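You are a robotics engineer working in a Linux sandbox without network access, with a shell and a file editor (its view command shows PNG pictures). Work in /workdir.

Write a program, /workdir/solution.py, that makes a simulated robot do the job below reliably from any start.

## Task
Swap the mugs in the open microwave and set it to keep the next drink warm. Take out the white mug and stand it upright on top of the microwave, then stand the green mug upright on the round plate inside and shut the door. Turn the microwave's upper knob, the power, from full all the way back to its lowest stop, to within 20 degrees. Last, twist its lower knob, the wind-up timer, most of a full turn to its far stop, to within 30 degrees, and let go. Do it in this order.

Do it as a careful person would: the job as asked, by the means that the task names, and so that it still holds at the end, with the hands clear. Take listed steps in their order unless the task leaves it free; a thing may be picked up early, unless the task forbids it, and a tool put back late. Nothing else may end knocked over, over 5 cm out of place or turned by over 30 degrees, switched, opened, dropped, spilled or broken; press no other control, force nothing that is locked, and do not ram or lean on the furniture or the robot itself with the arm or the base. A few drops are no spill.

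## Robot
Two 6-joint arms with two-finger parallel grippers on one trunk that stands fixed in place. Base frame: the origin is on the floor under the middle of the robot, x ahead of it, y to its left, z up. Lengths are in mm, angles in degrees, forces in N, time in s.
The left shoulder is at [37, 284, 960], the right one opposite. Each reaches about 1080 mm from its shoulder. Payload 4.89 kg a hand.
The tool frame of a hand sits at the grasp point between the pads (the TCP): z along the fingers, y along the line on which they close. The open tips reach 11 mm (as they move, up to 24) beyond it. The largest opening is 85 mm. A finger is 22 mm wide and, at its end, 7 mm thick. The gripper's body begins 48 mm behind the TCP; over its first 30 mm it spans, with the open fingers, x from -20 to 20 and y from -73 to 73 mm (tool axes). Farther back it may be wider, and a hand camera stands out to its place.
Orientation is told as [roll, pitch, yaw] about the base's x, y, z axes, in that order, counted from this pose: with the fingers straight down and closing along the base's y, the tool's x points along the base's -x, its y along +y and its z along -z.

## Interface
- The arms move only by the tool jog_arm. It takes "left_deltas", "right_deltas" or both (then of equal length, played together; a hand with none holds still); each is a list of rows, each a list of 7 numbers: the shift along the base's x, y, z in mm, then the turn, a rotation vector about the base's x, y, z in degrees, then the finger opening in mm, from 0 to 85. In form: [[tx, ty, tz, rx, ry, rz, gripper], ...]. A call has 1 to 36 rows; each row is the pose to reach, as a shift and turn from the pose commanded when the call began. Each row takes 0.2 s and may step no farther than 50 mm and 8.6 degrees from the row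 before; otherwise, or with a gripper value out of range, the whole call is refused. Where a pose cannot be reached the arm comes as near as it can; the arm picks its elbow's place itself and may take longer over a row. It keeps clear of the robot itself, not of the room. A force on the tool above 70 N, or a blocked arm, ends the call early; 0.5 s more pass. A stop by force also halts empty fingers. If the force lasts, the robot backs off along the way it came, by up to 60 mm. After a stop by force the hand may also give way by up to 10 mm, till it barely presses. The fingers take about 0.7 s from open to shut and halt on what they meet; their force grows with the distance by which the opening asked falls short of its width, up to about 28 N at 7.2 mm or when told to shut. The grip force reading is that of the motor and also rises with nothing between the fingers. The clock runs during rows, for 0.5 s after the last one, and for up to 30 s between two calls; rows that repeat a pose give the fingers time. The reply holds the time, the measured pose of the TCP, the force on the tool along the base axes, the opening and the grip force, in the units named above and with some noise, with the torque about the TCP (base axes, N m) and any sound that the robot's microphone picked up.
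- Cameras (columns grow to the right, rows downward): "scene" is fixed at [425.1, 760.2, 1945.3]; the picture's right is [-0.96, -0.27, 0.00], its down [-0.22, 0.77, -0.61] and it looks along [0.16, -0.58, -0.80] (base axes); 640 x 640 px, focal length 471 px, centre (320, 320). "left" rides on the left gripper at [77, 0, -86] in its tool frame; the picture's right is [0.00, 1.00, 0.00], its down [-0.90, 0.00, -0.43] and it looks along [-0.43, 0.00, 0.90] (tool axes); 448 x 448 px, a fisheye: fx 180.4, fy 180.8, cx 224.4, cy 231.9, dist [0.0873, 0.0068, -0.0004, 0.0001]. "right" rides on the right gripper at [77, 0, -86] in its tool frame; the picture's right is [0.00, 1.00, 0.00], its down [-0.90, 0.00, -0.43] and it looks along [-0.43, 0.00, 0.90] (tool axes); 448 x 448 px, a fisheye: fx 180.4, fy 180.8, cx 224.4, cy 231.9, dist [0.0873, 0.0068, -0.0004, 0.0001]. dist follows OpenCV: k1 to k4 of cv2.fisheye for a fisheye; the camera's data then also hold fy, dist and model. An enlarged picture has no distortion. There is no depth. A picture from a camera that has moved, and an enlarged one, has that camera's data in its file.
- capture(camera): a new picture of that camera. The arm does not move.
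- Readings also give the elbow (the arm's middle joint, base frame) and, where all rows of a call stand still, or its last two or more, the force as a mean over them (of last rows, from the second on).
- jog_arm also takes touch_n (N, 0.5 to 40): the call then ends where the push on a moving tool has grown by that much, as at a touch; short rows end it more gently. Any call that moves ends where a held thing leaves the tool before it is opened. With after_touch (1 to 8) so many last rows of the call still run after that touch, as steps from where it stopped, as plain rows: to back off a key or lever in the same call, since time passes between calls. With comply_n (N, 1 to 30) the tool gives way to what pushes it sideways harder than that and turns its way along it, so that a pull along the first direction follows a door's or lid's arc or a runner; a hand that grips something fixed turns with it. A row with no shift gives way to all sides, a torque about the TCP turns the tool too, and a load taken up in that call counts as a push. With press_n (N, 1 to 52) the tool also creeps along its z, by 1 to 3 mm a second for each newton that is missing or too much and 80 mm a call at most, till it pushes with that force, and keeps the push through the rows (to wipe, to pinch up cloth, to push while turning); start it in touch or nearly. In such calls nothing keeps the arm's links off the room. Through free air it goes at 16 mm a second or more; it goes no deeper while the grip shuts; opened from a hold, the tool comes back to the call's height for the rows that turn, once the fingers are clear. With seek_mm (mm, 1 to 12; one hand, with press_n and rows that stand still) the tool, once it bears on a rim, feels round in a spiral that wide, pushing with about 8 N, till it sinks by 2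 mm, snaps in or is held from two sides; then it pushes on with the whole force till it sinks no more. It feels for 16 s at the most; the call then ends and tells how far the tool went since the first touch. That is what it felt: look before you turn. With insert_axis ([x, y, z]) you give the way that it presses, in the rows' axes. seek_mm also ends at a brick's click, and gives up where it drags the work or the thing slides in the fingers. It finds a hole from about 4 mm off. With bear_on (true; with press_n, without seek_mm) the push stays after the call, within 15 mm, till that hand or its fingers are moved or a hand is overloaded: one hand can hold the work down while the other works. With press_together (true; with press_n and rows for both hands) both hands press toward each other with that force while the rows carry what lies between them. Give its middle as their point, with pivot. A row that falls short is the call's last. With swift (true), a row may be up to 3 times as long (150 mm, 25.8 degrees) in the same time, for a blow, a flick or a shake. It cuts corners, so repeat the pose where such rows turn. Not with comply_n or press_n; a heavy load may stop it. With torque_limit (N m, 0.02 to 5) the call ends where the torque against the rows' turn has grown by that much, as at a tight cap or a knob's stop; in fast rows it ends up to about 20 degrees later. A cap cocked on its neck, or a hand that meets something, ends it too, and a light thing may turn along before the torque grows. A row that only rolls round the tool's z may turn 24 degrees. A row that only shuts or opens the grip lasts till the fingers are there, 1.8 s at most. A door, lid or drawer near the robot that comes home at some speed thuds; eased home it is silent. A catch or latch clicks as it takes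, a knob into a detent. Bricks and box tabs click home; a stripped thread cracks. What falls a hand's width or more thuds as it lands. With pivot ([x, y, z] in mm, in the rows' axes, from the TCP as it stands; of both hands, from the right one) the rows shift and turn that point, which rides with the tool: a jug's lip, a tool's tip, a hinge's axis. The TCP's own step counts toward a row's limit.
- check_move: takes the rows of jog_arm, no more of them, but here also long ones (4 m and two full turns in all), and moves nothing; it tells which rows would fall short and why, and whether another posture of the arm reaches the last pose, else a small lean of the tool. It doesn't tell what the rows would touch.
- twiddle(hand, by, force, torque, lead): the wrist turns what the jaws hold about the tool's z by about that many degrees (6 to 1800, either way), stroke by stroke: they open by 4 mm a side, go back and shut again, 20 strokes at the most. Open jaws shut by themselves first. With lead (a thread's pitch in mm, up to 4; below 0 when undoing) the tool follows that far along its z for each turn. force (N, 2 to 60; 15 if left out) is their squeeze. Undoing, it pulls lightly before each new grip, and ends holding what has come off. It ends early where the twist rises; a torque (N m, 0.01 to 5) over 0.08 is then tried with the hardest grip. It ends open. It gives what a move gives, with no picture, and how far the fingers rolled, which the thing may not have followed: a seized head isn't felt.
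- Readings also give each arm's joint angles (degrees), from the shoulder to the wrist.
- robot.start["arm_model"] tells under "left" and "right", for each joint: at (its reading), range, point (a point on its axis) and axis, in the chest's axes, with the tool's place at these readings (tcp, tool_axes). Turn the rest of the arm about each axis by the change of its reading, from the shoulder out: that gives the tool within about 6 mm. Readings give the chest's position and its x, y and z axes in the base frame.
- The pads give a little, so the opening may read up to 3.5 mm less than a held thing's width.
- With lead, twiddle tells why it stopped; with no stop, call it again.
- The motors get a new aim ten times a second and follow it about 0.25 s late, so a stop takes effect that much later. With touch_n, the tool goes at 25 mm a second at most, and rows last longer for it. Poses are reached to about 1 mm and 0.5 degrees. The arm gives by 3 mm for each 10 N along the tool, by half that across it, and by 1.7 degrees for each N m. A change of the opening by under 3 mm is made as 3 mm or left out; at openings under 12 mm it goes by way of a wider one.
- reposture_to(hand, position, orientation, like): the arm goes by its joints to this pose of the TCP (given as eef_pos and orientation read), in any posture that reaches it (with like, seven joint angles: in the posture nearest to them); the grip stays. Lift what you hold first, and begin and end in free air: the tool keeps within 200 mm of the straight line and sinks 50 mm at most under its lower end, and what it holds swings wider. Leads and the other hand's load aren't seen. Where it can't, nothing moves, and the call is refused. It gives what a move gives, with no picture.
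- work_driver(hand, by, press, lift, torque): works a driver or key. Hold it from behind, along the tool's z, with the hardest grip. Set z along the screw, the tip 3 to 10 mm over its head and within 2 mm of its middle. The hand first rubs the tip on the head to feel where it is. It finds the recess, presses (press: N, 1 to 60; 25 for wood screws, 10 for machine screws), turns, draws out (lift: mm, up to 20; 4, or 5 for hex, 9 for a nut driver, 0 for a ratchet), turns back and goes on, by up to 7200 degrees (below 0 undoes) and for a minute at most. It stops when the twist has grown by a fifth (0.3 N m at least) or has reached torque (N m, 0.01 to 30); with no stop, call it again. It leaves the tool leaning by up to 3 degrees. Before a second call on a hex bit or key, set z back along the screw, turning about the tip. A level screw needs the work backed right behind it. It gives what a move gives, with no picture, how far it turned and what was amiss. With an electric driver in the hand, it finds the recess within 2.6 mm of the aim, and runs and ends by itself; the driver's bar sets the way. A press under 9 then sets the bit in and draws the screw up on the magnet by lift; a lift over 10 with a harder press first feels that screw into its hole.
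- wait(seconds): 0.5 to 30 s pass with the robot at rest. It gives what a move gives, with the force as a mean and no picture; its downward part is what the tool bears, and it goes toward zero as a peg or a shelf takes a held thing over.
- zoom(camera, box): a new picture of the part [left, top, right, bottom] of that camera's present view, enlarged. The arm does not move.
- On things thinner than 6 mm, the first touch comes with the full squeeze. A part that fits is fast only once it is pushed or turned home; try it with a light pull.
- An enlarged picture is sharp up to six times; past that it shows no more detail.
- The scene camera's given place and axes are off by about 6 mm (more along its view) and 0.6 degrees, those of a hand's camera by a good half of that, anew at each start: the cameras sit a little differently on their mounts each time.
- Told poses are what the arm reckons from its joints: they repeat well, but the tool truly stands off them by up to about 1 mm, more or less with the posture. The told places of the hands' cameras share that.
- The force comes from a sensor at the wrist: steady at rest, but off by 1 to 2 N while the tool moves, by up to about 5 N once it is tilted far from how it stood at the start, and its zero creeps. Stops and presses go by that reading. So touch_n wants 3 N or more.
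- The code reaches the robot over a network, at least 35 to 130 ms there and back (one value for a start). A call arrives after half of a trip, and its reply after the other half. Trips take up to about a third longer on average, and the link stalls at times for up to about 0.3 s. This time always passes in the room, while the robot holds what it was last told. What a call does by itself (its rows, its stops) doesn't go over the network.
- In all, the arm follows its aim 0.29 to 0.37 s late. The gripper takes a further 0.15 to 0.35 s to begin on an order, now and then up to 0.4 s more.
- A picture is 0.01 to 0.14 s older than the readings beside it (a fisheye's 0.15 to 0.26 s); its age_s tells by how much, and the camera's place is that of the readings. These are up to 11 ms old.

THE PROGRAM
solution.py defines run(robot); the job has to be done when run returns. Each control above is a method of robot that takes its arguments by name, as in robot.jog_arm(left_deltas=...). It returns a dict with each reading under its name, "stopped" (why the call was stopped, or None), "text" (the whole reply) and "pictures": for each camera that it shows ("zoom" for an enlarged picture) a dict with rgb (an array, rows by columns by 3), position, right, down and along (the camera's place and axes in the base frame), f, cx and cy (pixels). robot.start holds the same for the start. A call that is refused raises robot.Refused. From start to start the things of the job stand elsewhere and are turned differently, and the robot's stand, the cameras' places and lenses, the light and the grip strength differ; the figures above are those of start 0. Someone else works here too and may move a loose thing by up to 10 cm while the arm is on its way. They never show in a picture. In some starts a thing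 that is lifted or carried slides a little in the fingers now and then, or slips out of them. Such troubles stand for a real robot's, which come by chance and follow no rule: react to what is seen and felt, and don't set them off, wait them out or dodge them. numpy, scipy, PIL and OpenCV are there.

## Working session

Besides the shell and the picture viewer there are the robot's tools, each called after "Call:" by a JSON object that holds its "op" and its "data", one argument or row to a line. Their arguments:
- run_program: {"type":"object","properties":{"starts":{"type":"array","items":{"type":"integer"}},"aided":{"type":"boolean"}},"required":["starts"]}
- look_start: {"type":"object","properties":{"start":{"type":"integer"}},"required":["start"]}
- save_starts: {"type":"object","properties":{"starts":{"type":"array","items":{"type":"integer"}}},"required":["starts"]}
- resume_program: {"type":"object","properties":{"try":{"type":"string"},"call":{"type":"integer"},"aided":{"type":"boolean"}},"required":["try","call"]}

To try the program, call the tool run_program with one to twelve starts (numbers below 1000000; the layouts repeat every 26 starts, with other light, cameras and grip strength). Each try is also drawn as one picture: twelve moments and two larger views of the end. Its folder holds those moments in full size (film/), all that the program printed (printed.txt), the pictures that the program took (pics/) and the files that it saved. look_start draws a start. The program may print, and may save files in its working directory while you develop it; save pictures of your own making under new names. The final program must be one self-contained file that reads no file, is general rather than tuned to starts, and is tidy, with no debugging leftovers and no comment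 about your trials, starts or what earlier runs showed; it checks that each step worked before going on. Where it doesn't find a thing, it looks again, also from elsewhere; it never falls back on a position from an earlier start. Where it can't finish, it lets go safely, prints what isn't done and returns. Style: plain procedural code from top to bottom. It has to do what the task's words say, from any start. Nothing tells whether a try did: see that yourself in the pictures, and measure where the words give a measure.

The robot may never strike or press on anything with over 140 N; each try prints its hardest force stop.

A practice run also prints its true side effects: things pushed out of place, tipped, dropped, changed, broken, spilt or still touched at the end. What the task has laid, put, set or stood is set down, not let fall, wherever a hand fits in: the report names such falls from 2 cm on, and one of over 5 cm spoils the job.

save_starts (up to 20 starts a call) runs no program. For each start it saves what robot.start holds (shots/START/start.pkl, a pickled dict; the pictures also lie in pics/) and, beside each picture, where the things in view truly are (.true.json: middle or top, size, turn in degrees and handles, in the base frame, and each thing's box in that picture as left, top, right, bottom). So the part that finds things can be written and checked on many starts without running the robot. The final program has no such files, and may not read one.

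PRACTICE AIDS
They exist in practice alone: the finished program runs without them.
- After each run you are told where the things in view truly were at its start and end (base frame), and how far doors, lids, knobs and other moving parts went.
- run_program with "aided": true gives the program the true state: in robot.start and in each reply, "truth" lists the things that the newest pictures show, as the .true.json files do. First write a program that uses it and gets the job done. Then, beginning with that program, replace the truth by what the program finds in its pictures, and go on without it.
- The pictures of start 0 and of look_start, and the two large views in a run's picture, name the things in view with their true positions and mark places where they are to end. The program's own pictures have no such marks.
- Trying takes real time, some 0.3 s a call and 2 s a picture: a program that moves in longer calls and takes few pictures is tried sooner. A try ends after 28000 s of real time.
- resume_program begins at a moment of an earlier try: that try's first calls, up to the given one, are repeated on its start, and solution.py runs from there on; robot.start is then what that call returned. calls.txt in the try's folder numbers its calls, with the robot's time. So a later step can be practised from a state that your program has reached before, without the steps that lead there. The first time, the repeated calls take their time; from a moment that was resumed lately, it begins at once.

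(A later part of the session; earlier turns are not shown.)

```bash
cd /workdir && ls && wc -l src/*.py && cat src/30_move.py
```

```text
dev
pics
runs
shots
solution.py
src
start0
  215 src/10_model.py
  240 src/20_plan.py
   90 src/25_plan2.py
  120 src/30_move.py
   74 src/40_see.py
   92 src/42_oven.py
   58 src/44_mug.py
   45 src/46_rest.py
  272 src/50_job.py
 1206 total
# ---------------------------------------------------------------- moving

class Trouble(Exception):
    """The job cannot go on."""


def measured(job, hand):
    """The place and the axes of the tool, as last read."""
    turn = Rotation.from_euler("xyz", job["reading"][hand + "_orientation"], degrees=True)
    return np.array(job["reading"][hand + "_eef_pos"]), turn.as_matrix() * [-1, 1, -1]


def deltas(job, hand, poses):
    """The poses as rows for the robot: shifts and turns from where the tool is."""
    position, axes = measured(job, hand)
    turns = Rotation.from_matrix(tool_axes(poses) @ axes.T).as_rotvec(degrees=True)
    rows = np.c_[poses[:, :3] - position, turns, np.full(len(poses), job["opening"][hand])]
    return {hand + "_deltas": rows.tolist()}


def in_reach(robot, job, hand, route):
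    """Whether the robot says that the arm can follow the route."""
    poses = densify(route, 10)
    picked = np.unique(np.linspace(1, len(poses) - 1, 36).round().astype(int))
    return "short" not in robot.check_move(**deltas(job, hand, poses[picked]))["text"]


def jog(robot, job, hand, poses, **limits):
    """Take the hand through the poses, one row each. Returns whether it arrived at the last."""
    poses = densify(np.vstack([job["pose"][hand], poses]), 43)[1:]
    for first in range(0, len(poses), 36):
        part = poses[first:first + 36]
        job["reading"] = robot.jog_arm(**deltas(job, hand, part), **limits)
        position, axes = measured(job, hand)
        passed = densify(np.vstack([job["pose"][hand], part]), 2)
        askew = np.linalg.norm(tool_axes(passed) - axes, axis=(1, 2))
        miss = np.linalg.norm(passed[:, :3] - position, axis=1) + 100 * askew
        if job["reading"]["stopped"] or miss[-1] > 15:
            job["pose"][hand] = np.r_[position, passed[miss.argmin(), 3:]]
            return False
        job["pose"][hand] = part[-1]
    return True


def glide(robot, job, hand, stops, pace=38.0, **limits):
    """Move in straight lines from stop to stop, easing in and out of each. The pace is the longest row."""
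    stops = densify(np.vstack([job["pose"][hand], stops]), 22 * pace)
    batch = np.empty((0, 6))
    for a, b in zip(stops, stops[1:]):
        share = np.linspace(0, 1, int(1.5 * step_size(b - a) / pace) + 3)[1:, None]
        rows = a + (b - a) * share**2 * (3 - 2 * share)
        if len(batch) + len(rows) > 36:
            if not jog(robot, job, hand, batch, **limits):
                return False
            batch = batch[:0]
        batch = np.vstack([batch, rows])
    return jog(robot, job, hand, batch, **limits)


def set_fingers(robot, job, hand, opening):
    """Open or shut the fingers where the hand is. Returns the width that they reach."""
    job["opening"][hand] = float(opening)
    job["reading"] = robot.jog_arm(**{hand + "_deltas": [[0, 0, 0, 0, 0, 0, float(opening)]] * 5})
    return job["reading"][hand + "_gripper_width"]


def upward_push(robot, job, hand, pose):
    """The upward force on the tool, at rest in the pose."""
    jog(robot, job, hand, [pose] * 4)
    return job["reading"][hand + "_contact_force"][2]


def set_down(robot, job, hand, path):
    """Lower the load along the path and on down. Returns whether something then bears it."""
    path = np.vstack([path, path[-1] - np.arange(1.5, 15, 1.5)[:, None] * RAISE])
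    for _ in range(6):
        ahead = path[step_size(path - job["pose"][hand]).argmin() + 1:]
        at_end = not len(ahead) or jog(robot, job, hand, ahead, touch_n=5)
        pose = job["pose"][hand]
        lifted, pressed = [upward_push(robot, job, hand, pose + rise * RAISE) for rise in (2.0, -1.5)]
        if pressed - lifted > 2.5:
            return True
        if at_end:
            break
    return False


def leave(robot, job, hand):
    """Bring the empty hand out of a tight place."""
    room = clearance(job, hand, job["pose"][hand][None], opening=job["opening"][hand])[0]
    if room < 22:
        path, least = way_out(job, hand, job["pose"][hand], opening=job["opening"][hand])
        if least >= min(room - 3, 0):
            jog(robot, job, hand, path[1:])


def travel(robot, job, hand, goals):
    """Take the empty hand, by a free route, to one of the poses; the earlier ones are preferred."""
    goals = np.atleast_2d(goals)
    for attempt in range(8):
        leave(robot, job, hand)
        route = free_route(job, hand, job["pose"][hand], goals[attempt**2 % len(goals)], opening=job["opening"][hand])
        promising = route is not None and (attempt > 5 or in_reach(robot, job, hand, route))
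        if promising and glide(robot, job, hand, route[1:]):
            return
    raise Trouble(f"the {hand} arm cannot get where it is needed")


def park(robot, job, hand):
    if step_size(job["parking"][hand] - job["pose"][hand]) > 1:
        travel(robot, job, hand, job["parking"][hand])


def take_turn(robot, job, hand, opening=OPEN):
    """Get the other arm out of the way, and this hand's fingers ready where they can meet nothing."""
    park(robot, job, OTHER[hand])
    if job["opening"][hand] != opening:
        if clearance(job, hand, job["pose"][hand][None], opening=0.0)[0] < 30:
            park(robot, job, hand)
        set_fingers(robot, job, hand, opening)
```

```bash
cd /workdir && cat src/50_job.py
```

```text
# ---------------------------------------------------------------- finding things

def find_oven(robot, job):
    """Find the lit opening from above, then measure it from close by with the hand that will reach in."""
    for outward in (-10, 15, -30):
        for hand, side in SIDE.items():
            glide(robot, job, hand, np.r_[job["base"][hand] + [310, -90 * side, 500], outward * side, 55, 0])
        job["oven"] = rough_oven(job, [look(robot, job, hand) for hand in SIDE])
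        if job["oven"] is not None:
            job["hand"] = "left" if job["oven"][1] > 50 else "right"
            calibrate(robot, job, job["hand"])
            return
    raise Trouble("no open microwave is seen")


def calibrate(robot, job, hand):
    """Fit the oven's place and the mount of this hand's camera to views from several sides."""
    take_turn(robot, job, hand)
    opening = from_oven(job, OPENING.mean(0))
    for distance, turn in ((300, 0), (360, 10), (330, -10)):
        views = job["oven views"] + [
            enlarge(robot, job, look_from(robot, job, hand, opening, distance, yaw + turn, pitch, roll), opening, 230)
            for yaw, pitch, roll in ((20, 35, 55), (-10, 35, -55), (5, 25, 0))]
        fitted = {**job, "oven views": views, "mounts": {**job["mounts"], hand: np.zeros(6)}}
        if fit_oven(fitted, views) > 0.65:
            job.update({key: fitted[key] for key in ("oven", "oven views", "mounts")})
            return
    raise Trouble("the microwave's opening cannot be measured")


def search(robot, job, hand, middle, span, yaws, pitch):
    """Look from two sides for a mug within span mm of a point on a surface."""
    take_turn(robot, job, hand)
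    target = middle + MUG_HEIGHT / 2 * UP
    views = [enlarge(robot, job, look_from(robot, job, hand, target, 370, yaw, pitch), target, span + 70)
             for yaw in yaws]
    return find_mug(job, views, middle, span)


def search_plate(robot, job, turn):
    return search(robot, job, job["hand"], from_oven(job, PLATE), 105, (turn - 10, turn + 20), 28)


def search_top(robot, job, turn):
    return search(robot, job, job["hand"], from_oven(job, [130, -47, TOP]), 150, (turn - 10, turn + 20), 40)


def search_counter(robot, job, turn):
    """Look over the counter beside the oven, note what lies about there, and find the green mug."""
    take_turn(robot, job, "right")
    middle = from_oven(job, [170, -520, 0])
    views = [look_from(robot, job, "right", middle, 480, turn + yaw, 55) for yaw in (35, -5)]
    spot = spot_green(job, views)
    mug = None if spot is None else search(robot, job, "right", spot, 45, (turn - 5, turn + 35), 58)
    if mug is not None:
        job["clutter"] = find_clutter(job, views)
    return mug


def locate(robot, job, name, searches):
    """Search the surfaces in turn, again from other sides if need be, and note where the mug stands."""
    for turn, search_surface in itertools.product((0, 15, -15), searches):
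        mug = search_surface(robot, job, turn)
        if mug is not None:
            job["mugs"][name] = mug
            return
    raise Trouble(f"the {name} mug is nowhere seen standing upright")


def still_there(robot, job, hand, name):
    """Whether the mug, seen from here, still stands where it was found."""
    known = job["mugs"][name][:3]
    view = enlarge(robot, job, look(robot, job, hand), known + MUG_HEIGHT / 2 * UP, 100)
    foot, match = fit_body(job, [view], known, 75)
    return match > 0.7 * CLEAR_MATCH and np.linalg.norm(foot - known) < 12


# ---------------------------------------------------------------- the mugs

def holding(job, hand):
    return 72 < job["reading"][hand + "_gripper_width"] < 82


def take_hold(robot, job, name, plan):
    """Reach for the mug, watching that it is still there, and grip it. Returns whether it is held."""
    hand = plan["hand"]
    take_turn(robot, job, hand)
    travel(robot, job, hand, plan["reach"][0])
    for stretch in np.split(plan["reach"], [-9] if len(plan["reach"]) > 13 else []):
        if not still_there(robot, job, hand, name):
            return False
        jog(robot, job, hand, stretch, touch_n=6)
        if step_size(stretch[-1] - job["pose"][hand]) > 3:
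            return False
    set_fingers(robot, job, hand, 0)
    return holding(job, hand)


def release(robot, job, hand, level):
    """Open the hand and sink it to the level, so that a mug that has slid down does not stay hanging on a finger."""
    set_fingers(robot, job, hand, OPEN)
    pose = job["pose"][hand]
    jog(robot, job, hand, densify(np.array([pose, pose + (level - pose[2]) * RAISE]), 2), touch_n=6)


def move_mug(robot, job, name, plan):
    """Carry out a plan; where the way is barred, put the mug back. The hand ends open."""
    hand = plan["hand"]
    lift = densify(np.vstack([plan["reach"][-1], plan["lift"]]), 6)
    if not take_hold(robot, job, name, plan):
        set_fingers(robot, job, hand, OPEN)
    elif (jog(robot, job, hand, lift[1:]) and holding(job, hand) and glide(robot, job, hand, plan["carry"], 24)
          and holding(job, hand) and set_down(robot, job, hand, plan["lower"])):
        release(robot, job, hand, plan["last"][2])
        job["mugs"][name] = plan["placed"] + np.r_[(job["pose"][hand] - plan["last"])[:2], 0, 0]
    elif not holding(job, hand):
        set_fingers(robot, job, hand, OPEN)
    elif set_down(robot, job, hand, densify(np.vstack([lift, plan["carry"], plan["lower"]]), 8)[::-1]):
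        release(robot, job, hand, lift[0, 2])
    else:
        raise Trouble(f"the {name} mug finds no footing and stays in the hand")


def bring(robot, job, name, make_plan, searches, goal):
    """Move a mug, in as many steps as it takes, until it is seen standing with its foot in the goal's box."""
    def at_goal():
        return name in job["mugs"] and box_gap(to_oven(job, job["mugs"][name][None, :3]), goal)[0] < 0

    for attempt in range(12):
        locate(robot, job, name, searches[::-1] if at_goal() else searches)
        if at_goal():
            return
        plan = make_plan(job, job["hand"], attempt < 6)
        if plan is not None:
            move_mug(robot, job, name, plan)
    raise Trouble(f"the {name} mug cannot be brought to its place")


def take_out_white(robot, job):
    bring(robot, job, "white", plan_white, (search_plate, search_top), ON_TOP)


def put_in_green(robot, job):
    if "right" not in job["mounts"]:
        calibrate(robot, job, "right")
    bring(robot, job, "green", plan_green, (search_counter, search_plate), ON_PLATE)


# ---------------------------------------------------------------- the door and the knobs

def swing_door(robot, job):
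    """Push the door until it is ajar. Where the left shoulder is in its way, that arm tucks back for the right."""
    for hand in (job["hand"], OTHER[job["hand"]]):
        arc, angle = plan_swing(job, hand)
        if arc is not None:
            take_turn(robot, job, hand, 0)
            travel(robot, job, hand, arc[0])
            if not jog(robot, job, hand, densify(arc, 12)[1:], touch_n=15):
                raise Trouble("something stops the door")
            job["door"] = angle
            leave(robot, job, hand)
        if job["door"] <= AJAR:
            return
        job["parking"]["left"] = np.r_[job["base"]["left"] + [-130, -150, 500], -90, 90, 0]
    raise Trouble("neither arm can swing the door")


def shut_door(robot, job):
    """Press the door home slowly, a little deeper each time, and feel with a light touch whether it stays there."""
    swing_door(robot, job)
    hand, (before, near, shut) = plan_latch(job)
    take_turn(robot, job, hand, 0)
    travel(robot, job, hand, before)
    glide(robot, job, hand, near, 6, touch_n=15)
    inward = np.r_[heading(job["oven"][3]), 0, 0, 0]
    for depth in (2, 5, 8):
        for force in (40, 4):
            jog(robot, job, hand, densify(np.array([near, shut + depth * inward]), 1.2), touch_n=force)
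            gap = (shut - job["pose"][hand]) @ inward
            glide(robot, job, hand, near, 12)
        if gap < 5:
            job["door"] = 0.0
            return
    raise Trouble("the door does not latch")


def read_knob(robot, job, hand, knob):
    """The angle of a knob's pointer, clockwise from straight up."""
    target = from_oven(job, knob)
    for yaw, pitch in ((0, 14), (20, 30), (-20, 30), (0, 0), (0, 40)):
        view = enlarge(robot, job, look_from(robot, job, hand, target, 200, yaw, pitch), target, 50)
        angle = pointer_angle(job, view, knob)
        if angle is not None:
            return angle
    raise Trouble("a knob's pointer cannot be seen")


def work_knob(robot, job, hand, knob, angle, stop):
    """Feel for the knob's face, then grip its blade and turn it, stroke by stroke, until it meets the stop."""
    def grip_roll():
        return way * ((way * angle + 150) % 180 - 150)

    way = np.sign(stop - angle)
    travel(robot, job, hand, knob_poses(job, knob, -5, 0.0))
    glide(robot, job, hand, knob_poses(job, knob, -5, grip_roll()))
    set_fingers(robot, job, hand, 26)
    glide(robot, job, hand, knob_poses(job, knob, 15, grip_roll()), 5, touch_n=4)
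    seat = job["pose"][hand][:5] - np.r_[2 * heading(job["oven"][3]), 0, 0]
    for _ in range(3):
        roll, rest = grip_roll(), abs(stop - angle)
        turns = np.r_[np.arange(7, rest - 25, 7), np.arange(max(rest - 25, 2), rest + 12, 2.5)]
        stroke = [np.r_[seat, roll + way * turn] for turn in turns[turns <= 150 - way * roll]]
        glide(robot, job, hand, np.r_[seat, roll])
        free = 5 < set_fingers(robot, job, hand, 0) < 13 and jog(robot, job, hand, stroke, torque_limit=0.25)
        angle += job["pose"][hand][5] - roll
        set_fingers(robot, job, hand, OPEN)
        if not free or way * (angle - stop) > 0:
            break
    glide(robot, job, hand, knob_poses(job, knob, -5, [job["pose"][hand][5], 0.0]))


def turn_knob(robot, job, knob, stop):
    """Turn a knob until it is seen to point at its stop."""
    hand = knob_hand(job, knob)
    take_turn(robot, job, hand)
    for _ in range(5):
        angle = read_knob(robot, job, hand, knob)
        if abs(angle - stop) < 10:
            return
        work_knob(robot, job, hand, knob, angle, stop)
    raise Trouble("the knob does not reach its stop")


def turn_power_down(robot, job):
    turn_knob(robot, job, POWER_KNOB, LOWEST_POWER)


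def wind_timer(robot, job):
    turn_knob(robot, job, TIMER_KNOB, FULL_TIME)


# ---------------------------------------------------------------- the job

def stand_clear(robot, job):
    """Open the hands and take them out of the way. A mug with nothing under it is not let go."""
    for hand in SIDE:
        if job["oven"] is not None and not holding(job, hand):
            try:
                if 5 < job["reading"][hand + "_gripper_width"] < 72:
                    set_fingers(robot, job, hand, OPEN)
                park(robot, job, hand)
            except (Trouble, robot.Refused) as trouble:
                print(f"The {hand} hand stays where it is: {trouble}.")


def run(robot):
    start = robot.start
    base = {hand: np.add(start["chest position"], start["arm_model"][hand]["point"][0]) for hand in SIDE}
    parking = {hand: np.r_[base[hand] + [290, 130 * side, 490], 25 * side, 70, 0] for hand, side in SIDE.items()}
    job = {"reading": start, "base": base, "parking": parking, "opening": dict.fromkeys(SIDE, OPEN),
           "pose": {hand: np.r_[start[hand + "_eef_pos"], start[hand + "_orientation"][2], 90, 0] for hand in SIDE},
           "oven": None, "oven views": [], "mounts": {}, "door": DOOR_OPEN, "mugs": {}, "clutter": UNSEEN_COUNTER}
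    steps = {"find the microwave": find_oven, "stand the white mug on top": take_out_white,
             "stand the green mug on the plate": put_in_green, "shut the door": shut_door,
             "turn the power down": turn_power_down, "wind up the timer": wind_timer}
    for number, step in enumerate(steps.values()):
        try:
            step(robot, job)
        except (Trouble, robot.Refused) as trouble:
            print(f"Stopped: {trouble}. Not done: {', '.join(list(steps)[number:])}.")
            break
    stand_clear(robot, job)
```

```bash
cd /workdir && cat dev/log.py; cat dev/build.py; ls runs/028* | head -30; cat dev/selfcal.py | head -40
```

```text
import pickle, traceback, time as _time
LOG=open('log.txt','w'); _print=print
def print(*a): _print(*a,file=LOG,flush=True)
DEV={'n':0,'truth':None,'kept':[],'job':None}
np.set_printoptions(precision=1,suppress=True,linewidth=200)
def _say(job,hand,tag):
    r=job['reading']
    extra=[l[:60] for l in r['text'].split('\n') if not l.startswith(('time','left_','right_','chest','head','left joints','right joints','stopped'))]
    print(f"{r['time']:.0f}s",hand,tag,np.round(to_oven(job,np.array(r[hand+'_eef_pos'])),1),'F',r[hand+'_contact_force'],'w',r[hand+'_gripper_width'],(r['stopped'] or '')[:50],extra or '')
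def _true_mug(p):
    ms=[]
    for t in DEV['truth'] or []:
        if t['name']=='mug':
            a=np.radians(t['yaw']); ms.append(np.r_[np.array(t['centre'])-[19.5*np.cos(a),19.5*np.sin(a),45],t['yaw'],t['tilt']])
    return min(ms,key=lambda m:np.linalg.norm(m[:3]-p[:3])) if ms else None
def _err(m,yaw=0.):
    t=_true_mug(m)
    return '' if t is None else f"err {(m[:3]-t[:3])@spin(yaw)} {wrap(m[3]-t[3]) if len(m)>3 else 0:.0f} tilt {t[4]}"
def _after(name,f):
    g=globals()[name]
    def h(*a,**k):
        t=_time.process_time(); r=g(*a,**k); DEV['dt']=_time.process_time()-t; f(r,*a,**k); return r
    h.__name__=name; globals()[name]=h
def _oven_err(o):
    if 'O' not in DEV or o is None: return ''
    return f"err {o-DEV['O']}"
_after('rough_oven',lambda r,job,v: print('rough',r,_oven_err(r)))
_after('fit_oven',lambda r,job,v: print(f'fit {r:.2f}',job['oven'],_oven_err(job['oven']),job['mounts']))
_after('fit_body',lambda r,job,v,m,s: DEV.update(fit=r))
_after('find_mug',lambda r,job,v,m,s: print(f"{job['reading']['time']:.0f}s find {DEV['fit'][1]:.2f}",to_oven(job,DEV['fit'][0]),None if r is None else f"{r[3]:.0f} "+_err(r)))
_after('still_there',lambda r,robot,job,hand,name: print(f"  look {DEV['fit'][1]:.2f}",(DEV['fit'][0]-job['mugs'][name][:3])@spin(job['pose'][hand][3]),'' if r else 'GONE',_err(DEV['fit'][0],job['pose'][hand][3])))
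_after('find_clutter',lambda r,job,v: print('  clutter',r[:,:,:2].reshape(-1,4).astype(int).tolist()))
_after('pointer_angle',lambda r,job,v,k: print('pointer',r,[t['now'] for t in DEV['truth'] or [] if 'knob' in t['name'] and 'now' in t]))
for _n in ('plan_white','plan_green'):
    _after(_n,lambda r,job,h,p: print('plan',None if r is None else (r['hand'],r['hold'].round().tolist(),to_oven(job,r['placed'][:3]).round().tolist(),round(r['placed'][3]),len(r['reach'])),f"{DEV['dt']:.0f}s"))
def _held(tag,robot,job,hand):
    _say(job,hand,tag)
    if DEV['truth'] is not None:
        robot.capture(camera=hand); pos=measured(job,hand)[0]; t=_true_mug(pos-60*UP); y=job['pose'][hand][3]
        if t is not None: print('     mug rel',(t[:3]-pos)@spin(y),'handle',round(wrap(t[3]-y)),'tilt',t[4])
_after('take_hold',lambda r,robot,job,n,p: _held(f'hold {r}',robot,job,p['hand']))
_after('set_down',lambda r,robot,job,h,p: _held(f'down {r}',robot,job,h))
_after('in_reach',lambda r,robot,job,h,route: r or print('!! not in reach',h,route.round().tolist()))
_after('plan_latch',lambda r,job: print('latch',r[0],r[1][0]))
_after('plan_swing',lambda r,job,h: print('swing',h,r[1]))
_jog=jog
def jog(robot,job,hand,poses,**lim):
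    r=_jog(robot,job,hand,poses,**lim)
    if not r or job['reading']['stopped'] or 'heard' in job['reading']['text']:
        st=[f.name for f in traceback.extract_stack() if f.name not in ('h','glide')][-2]
        if job['oven'] is None: print('!! jog',job['reading']['stopped'])
        else: _say(job,hand,('' if lim and st!='take_hold' else '!! ')+f"{st} {list(lim.values())} roll {job['pose'][hand][5]:.0f}")
    return r
_find_oven=find_oven
def find_oven(robot,job):
    DEV['job']=job
    if 'truth' in robot.start:
        top=[t for t in robot.start['truth'] if t['name']=='microwave top']
        if top: DEV['O']=np.r_[np.array(top[0]['top'])+[-162,47,-270],0.]
    for nm in ('capture','zoom'):
        def wrapit(f):
            def g(**kw):
                r=f(**kw); DEV['truth']=r.get('truth')
                for k,p in r['pictures'].items():
                    p['tag']=[fr.name for fr in traceback.extract_stack()[4:-1] if fr.name!='h']; p['truth']=r.get('truth'); p['hand']=kw['camera']; p['n']=DEV['n']; p['pose']=job['pose'].get(kw['camera']); p['tool']=measured(job,kw['camera'])[1]; p['oven']=job.get('oven'); p['mugs']=dict(job['mugs']); p['door']=job['door']; p['mounts']=dict(job['mounts']); DEV['n']+=1
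                    DEV['kept'].append(p)
                return r
            return g
        setattr(robot,nm,wrapit(getattr(robot,nm)))
    jog_arm=robot.jog_arm
    def j(**kw):
        r=jog_arm(**kw)
        bad=[l[:120] for l in r['text'].split('\n') if 'leant' in l or 'thud' in l or 'short' in l]
        if bad: print('!!',r['time'],bad)
        return r
    robot.jog_arm=j
    _find_oven(robot,job)
_run=run
def run(robot):
    try: _run(robot)
    except Exception as e:
        print('EXC',repr(e),[(f.name,f.lineno) for f in traceback.extract_tb(e.__traceback__) if f.name!='h'][1:])
    finally: pickle.dump(DEV['kept'],open('views.pkl','wb')); LOG.close(); _print('\n'.join(l[:150] for l in open('log.txt').read().split('\n') if l.startswith(('EXC','Stopped','The ')) or '!!' in l)[-700:])
import sys,glob
parts=[open(f).read().strip('\n') for f in sorted(glob.glob('/workdir/src/*.py'))+sys.argv[1:]]
open('/workdir/solution.py','w').write('\n\n\n'.join(parts)+'\n')
runs/028_start36:
calls.txt
film
film.png
log.txt
pics
printed.txt
solution.py
views.pkl

runs/028_start43:
calls.txt
film
film.png
log.txt
pics
printed.txt
solution.py
views.pkl

runs/028_start51:
calls.txt
film
film.png
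log.txt
pics
printed.txt
solution.py
views.pkl

import pickle
def gaps(job,hand,P):
    slack,c,r=arm_spheres(job,hand,P,tool_axes(P)); parked=job['parking'][OTHER[hand]][None]
    _,o,s=arm_spheres(job,OTHER[hand],parked,tool_axes(parked))
    c=np.concatenate([c,(P[:,:3]-60*tool_axes(P)[:,:,2])[:,None]],1); r=np.r_[r,60]
    D=np.linalg.norm(c[:,:,None]-o[0],axis=3)-r[:,None]-s
    return slack,D.min((1,2)),(box_gap(c,STAND[1:])-r).min(1)
def run(robot):
    start = robot.start
    base = {hand: np.add(start["chest position"], start["arm_model"][hand]["point"][0]) for hand in SIDE}
    parking = {hand: np.r_[base[hand] + [290, 130 * side, 490], 25 * side, 70, 0] for hand, side in SIDE.items()}
    job = {"reading": start, "base": base, "parking": parking, "opening": dict.fromkeys(SIDE, OPEN),
           "pose": {hand: np.r_[start[hand + "_eef_pos"], start[hand + "_orientation"][2], 90, 0] for hand in SIDE}}
    for h in SIDE: print(glide(robot,job,h,parking[h]))
    rng=np.random.default_rng(0); out=[]; hand='right'
    for mode in ('park','tuck'):
        if mode=='tuck':
            glide(robot,job,'right',parking['right'])
            job["parking"]["left"] = np.r_[job["base"]["left"] + [-130, -150, 500], -90, 90, 0]
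            print(glide(robot,job,'left',[np.r_[350,250,1500,-20,90,0],np.r_[150,180,1500,-60,90,0],job['parking']['left']]),job['reading']['left_elbow'])
        home=np.r_[620,-100,1450,15,40,0]; print(glide(robot,job,hand,home))
        n=0
        while n<(170 if mode=='park' else 110):
            if mode=='park': goal=np.r_[rng.uniform([200,150,1050],[600,500,1450]),rng.uniform(-50,50),rng.uniform(10,70),rng.uniform(-70,70)]
            else: goal=np.r_[rng.uniform([60,350,1230],[300,600,1330]),rng.uniform(30,110),rng.uniform(25,70),0]
            P=np.linspace(home,goal,150); sl,ga,gp=gaps(job,hand,P); g=np.minimum(ga,gp+50)
            if g.min()>20 or g[0]<100: continue
            a=np.argmax(g<100); b=np.argmax(g<20)+8
            if sl[:b].min()<5: continue
            idx=np.unique(np.r_[np.linspace(0,a,9)[1:],np.linspace(a,min(b,149),28)].astype(int)); part=P[idx]
            position, axes = measured(job, hand)
            turns = Rotation.from_matrix(tool_axes(part) @ axes.T).as_rotvec(degrees=True)
            rows = np.c_[part[:, :3] - position, turns, np.full(len(part), 85.)]
            try: r=robot.check_move(right_deltas=rows.tolist())
            except robot.Refused as e: print('ref',e); n+=1; continue
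            if n<3: print({k:v for k,v in r.items() if k!='pictures'})
            out.append((mode,dict(job['parking']),part,r['text'])); n+=1
    pickle.dump(out,open('cal.pkl','wb'))
```

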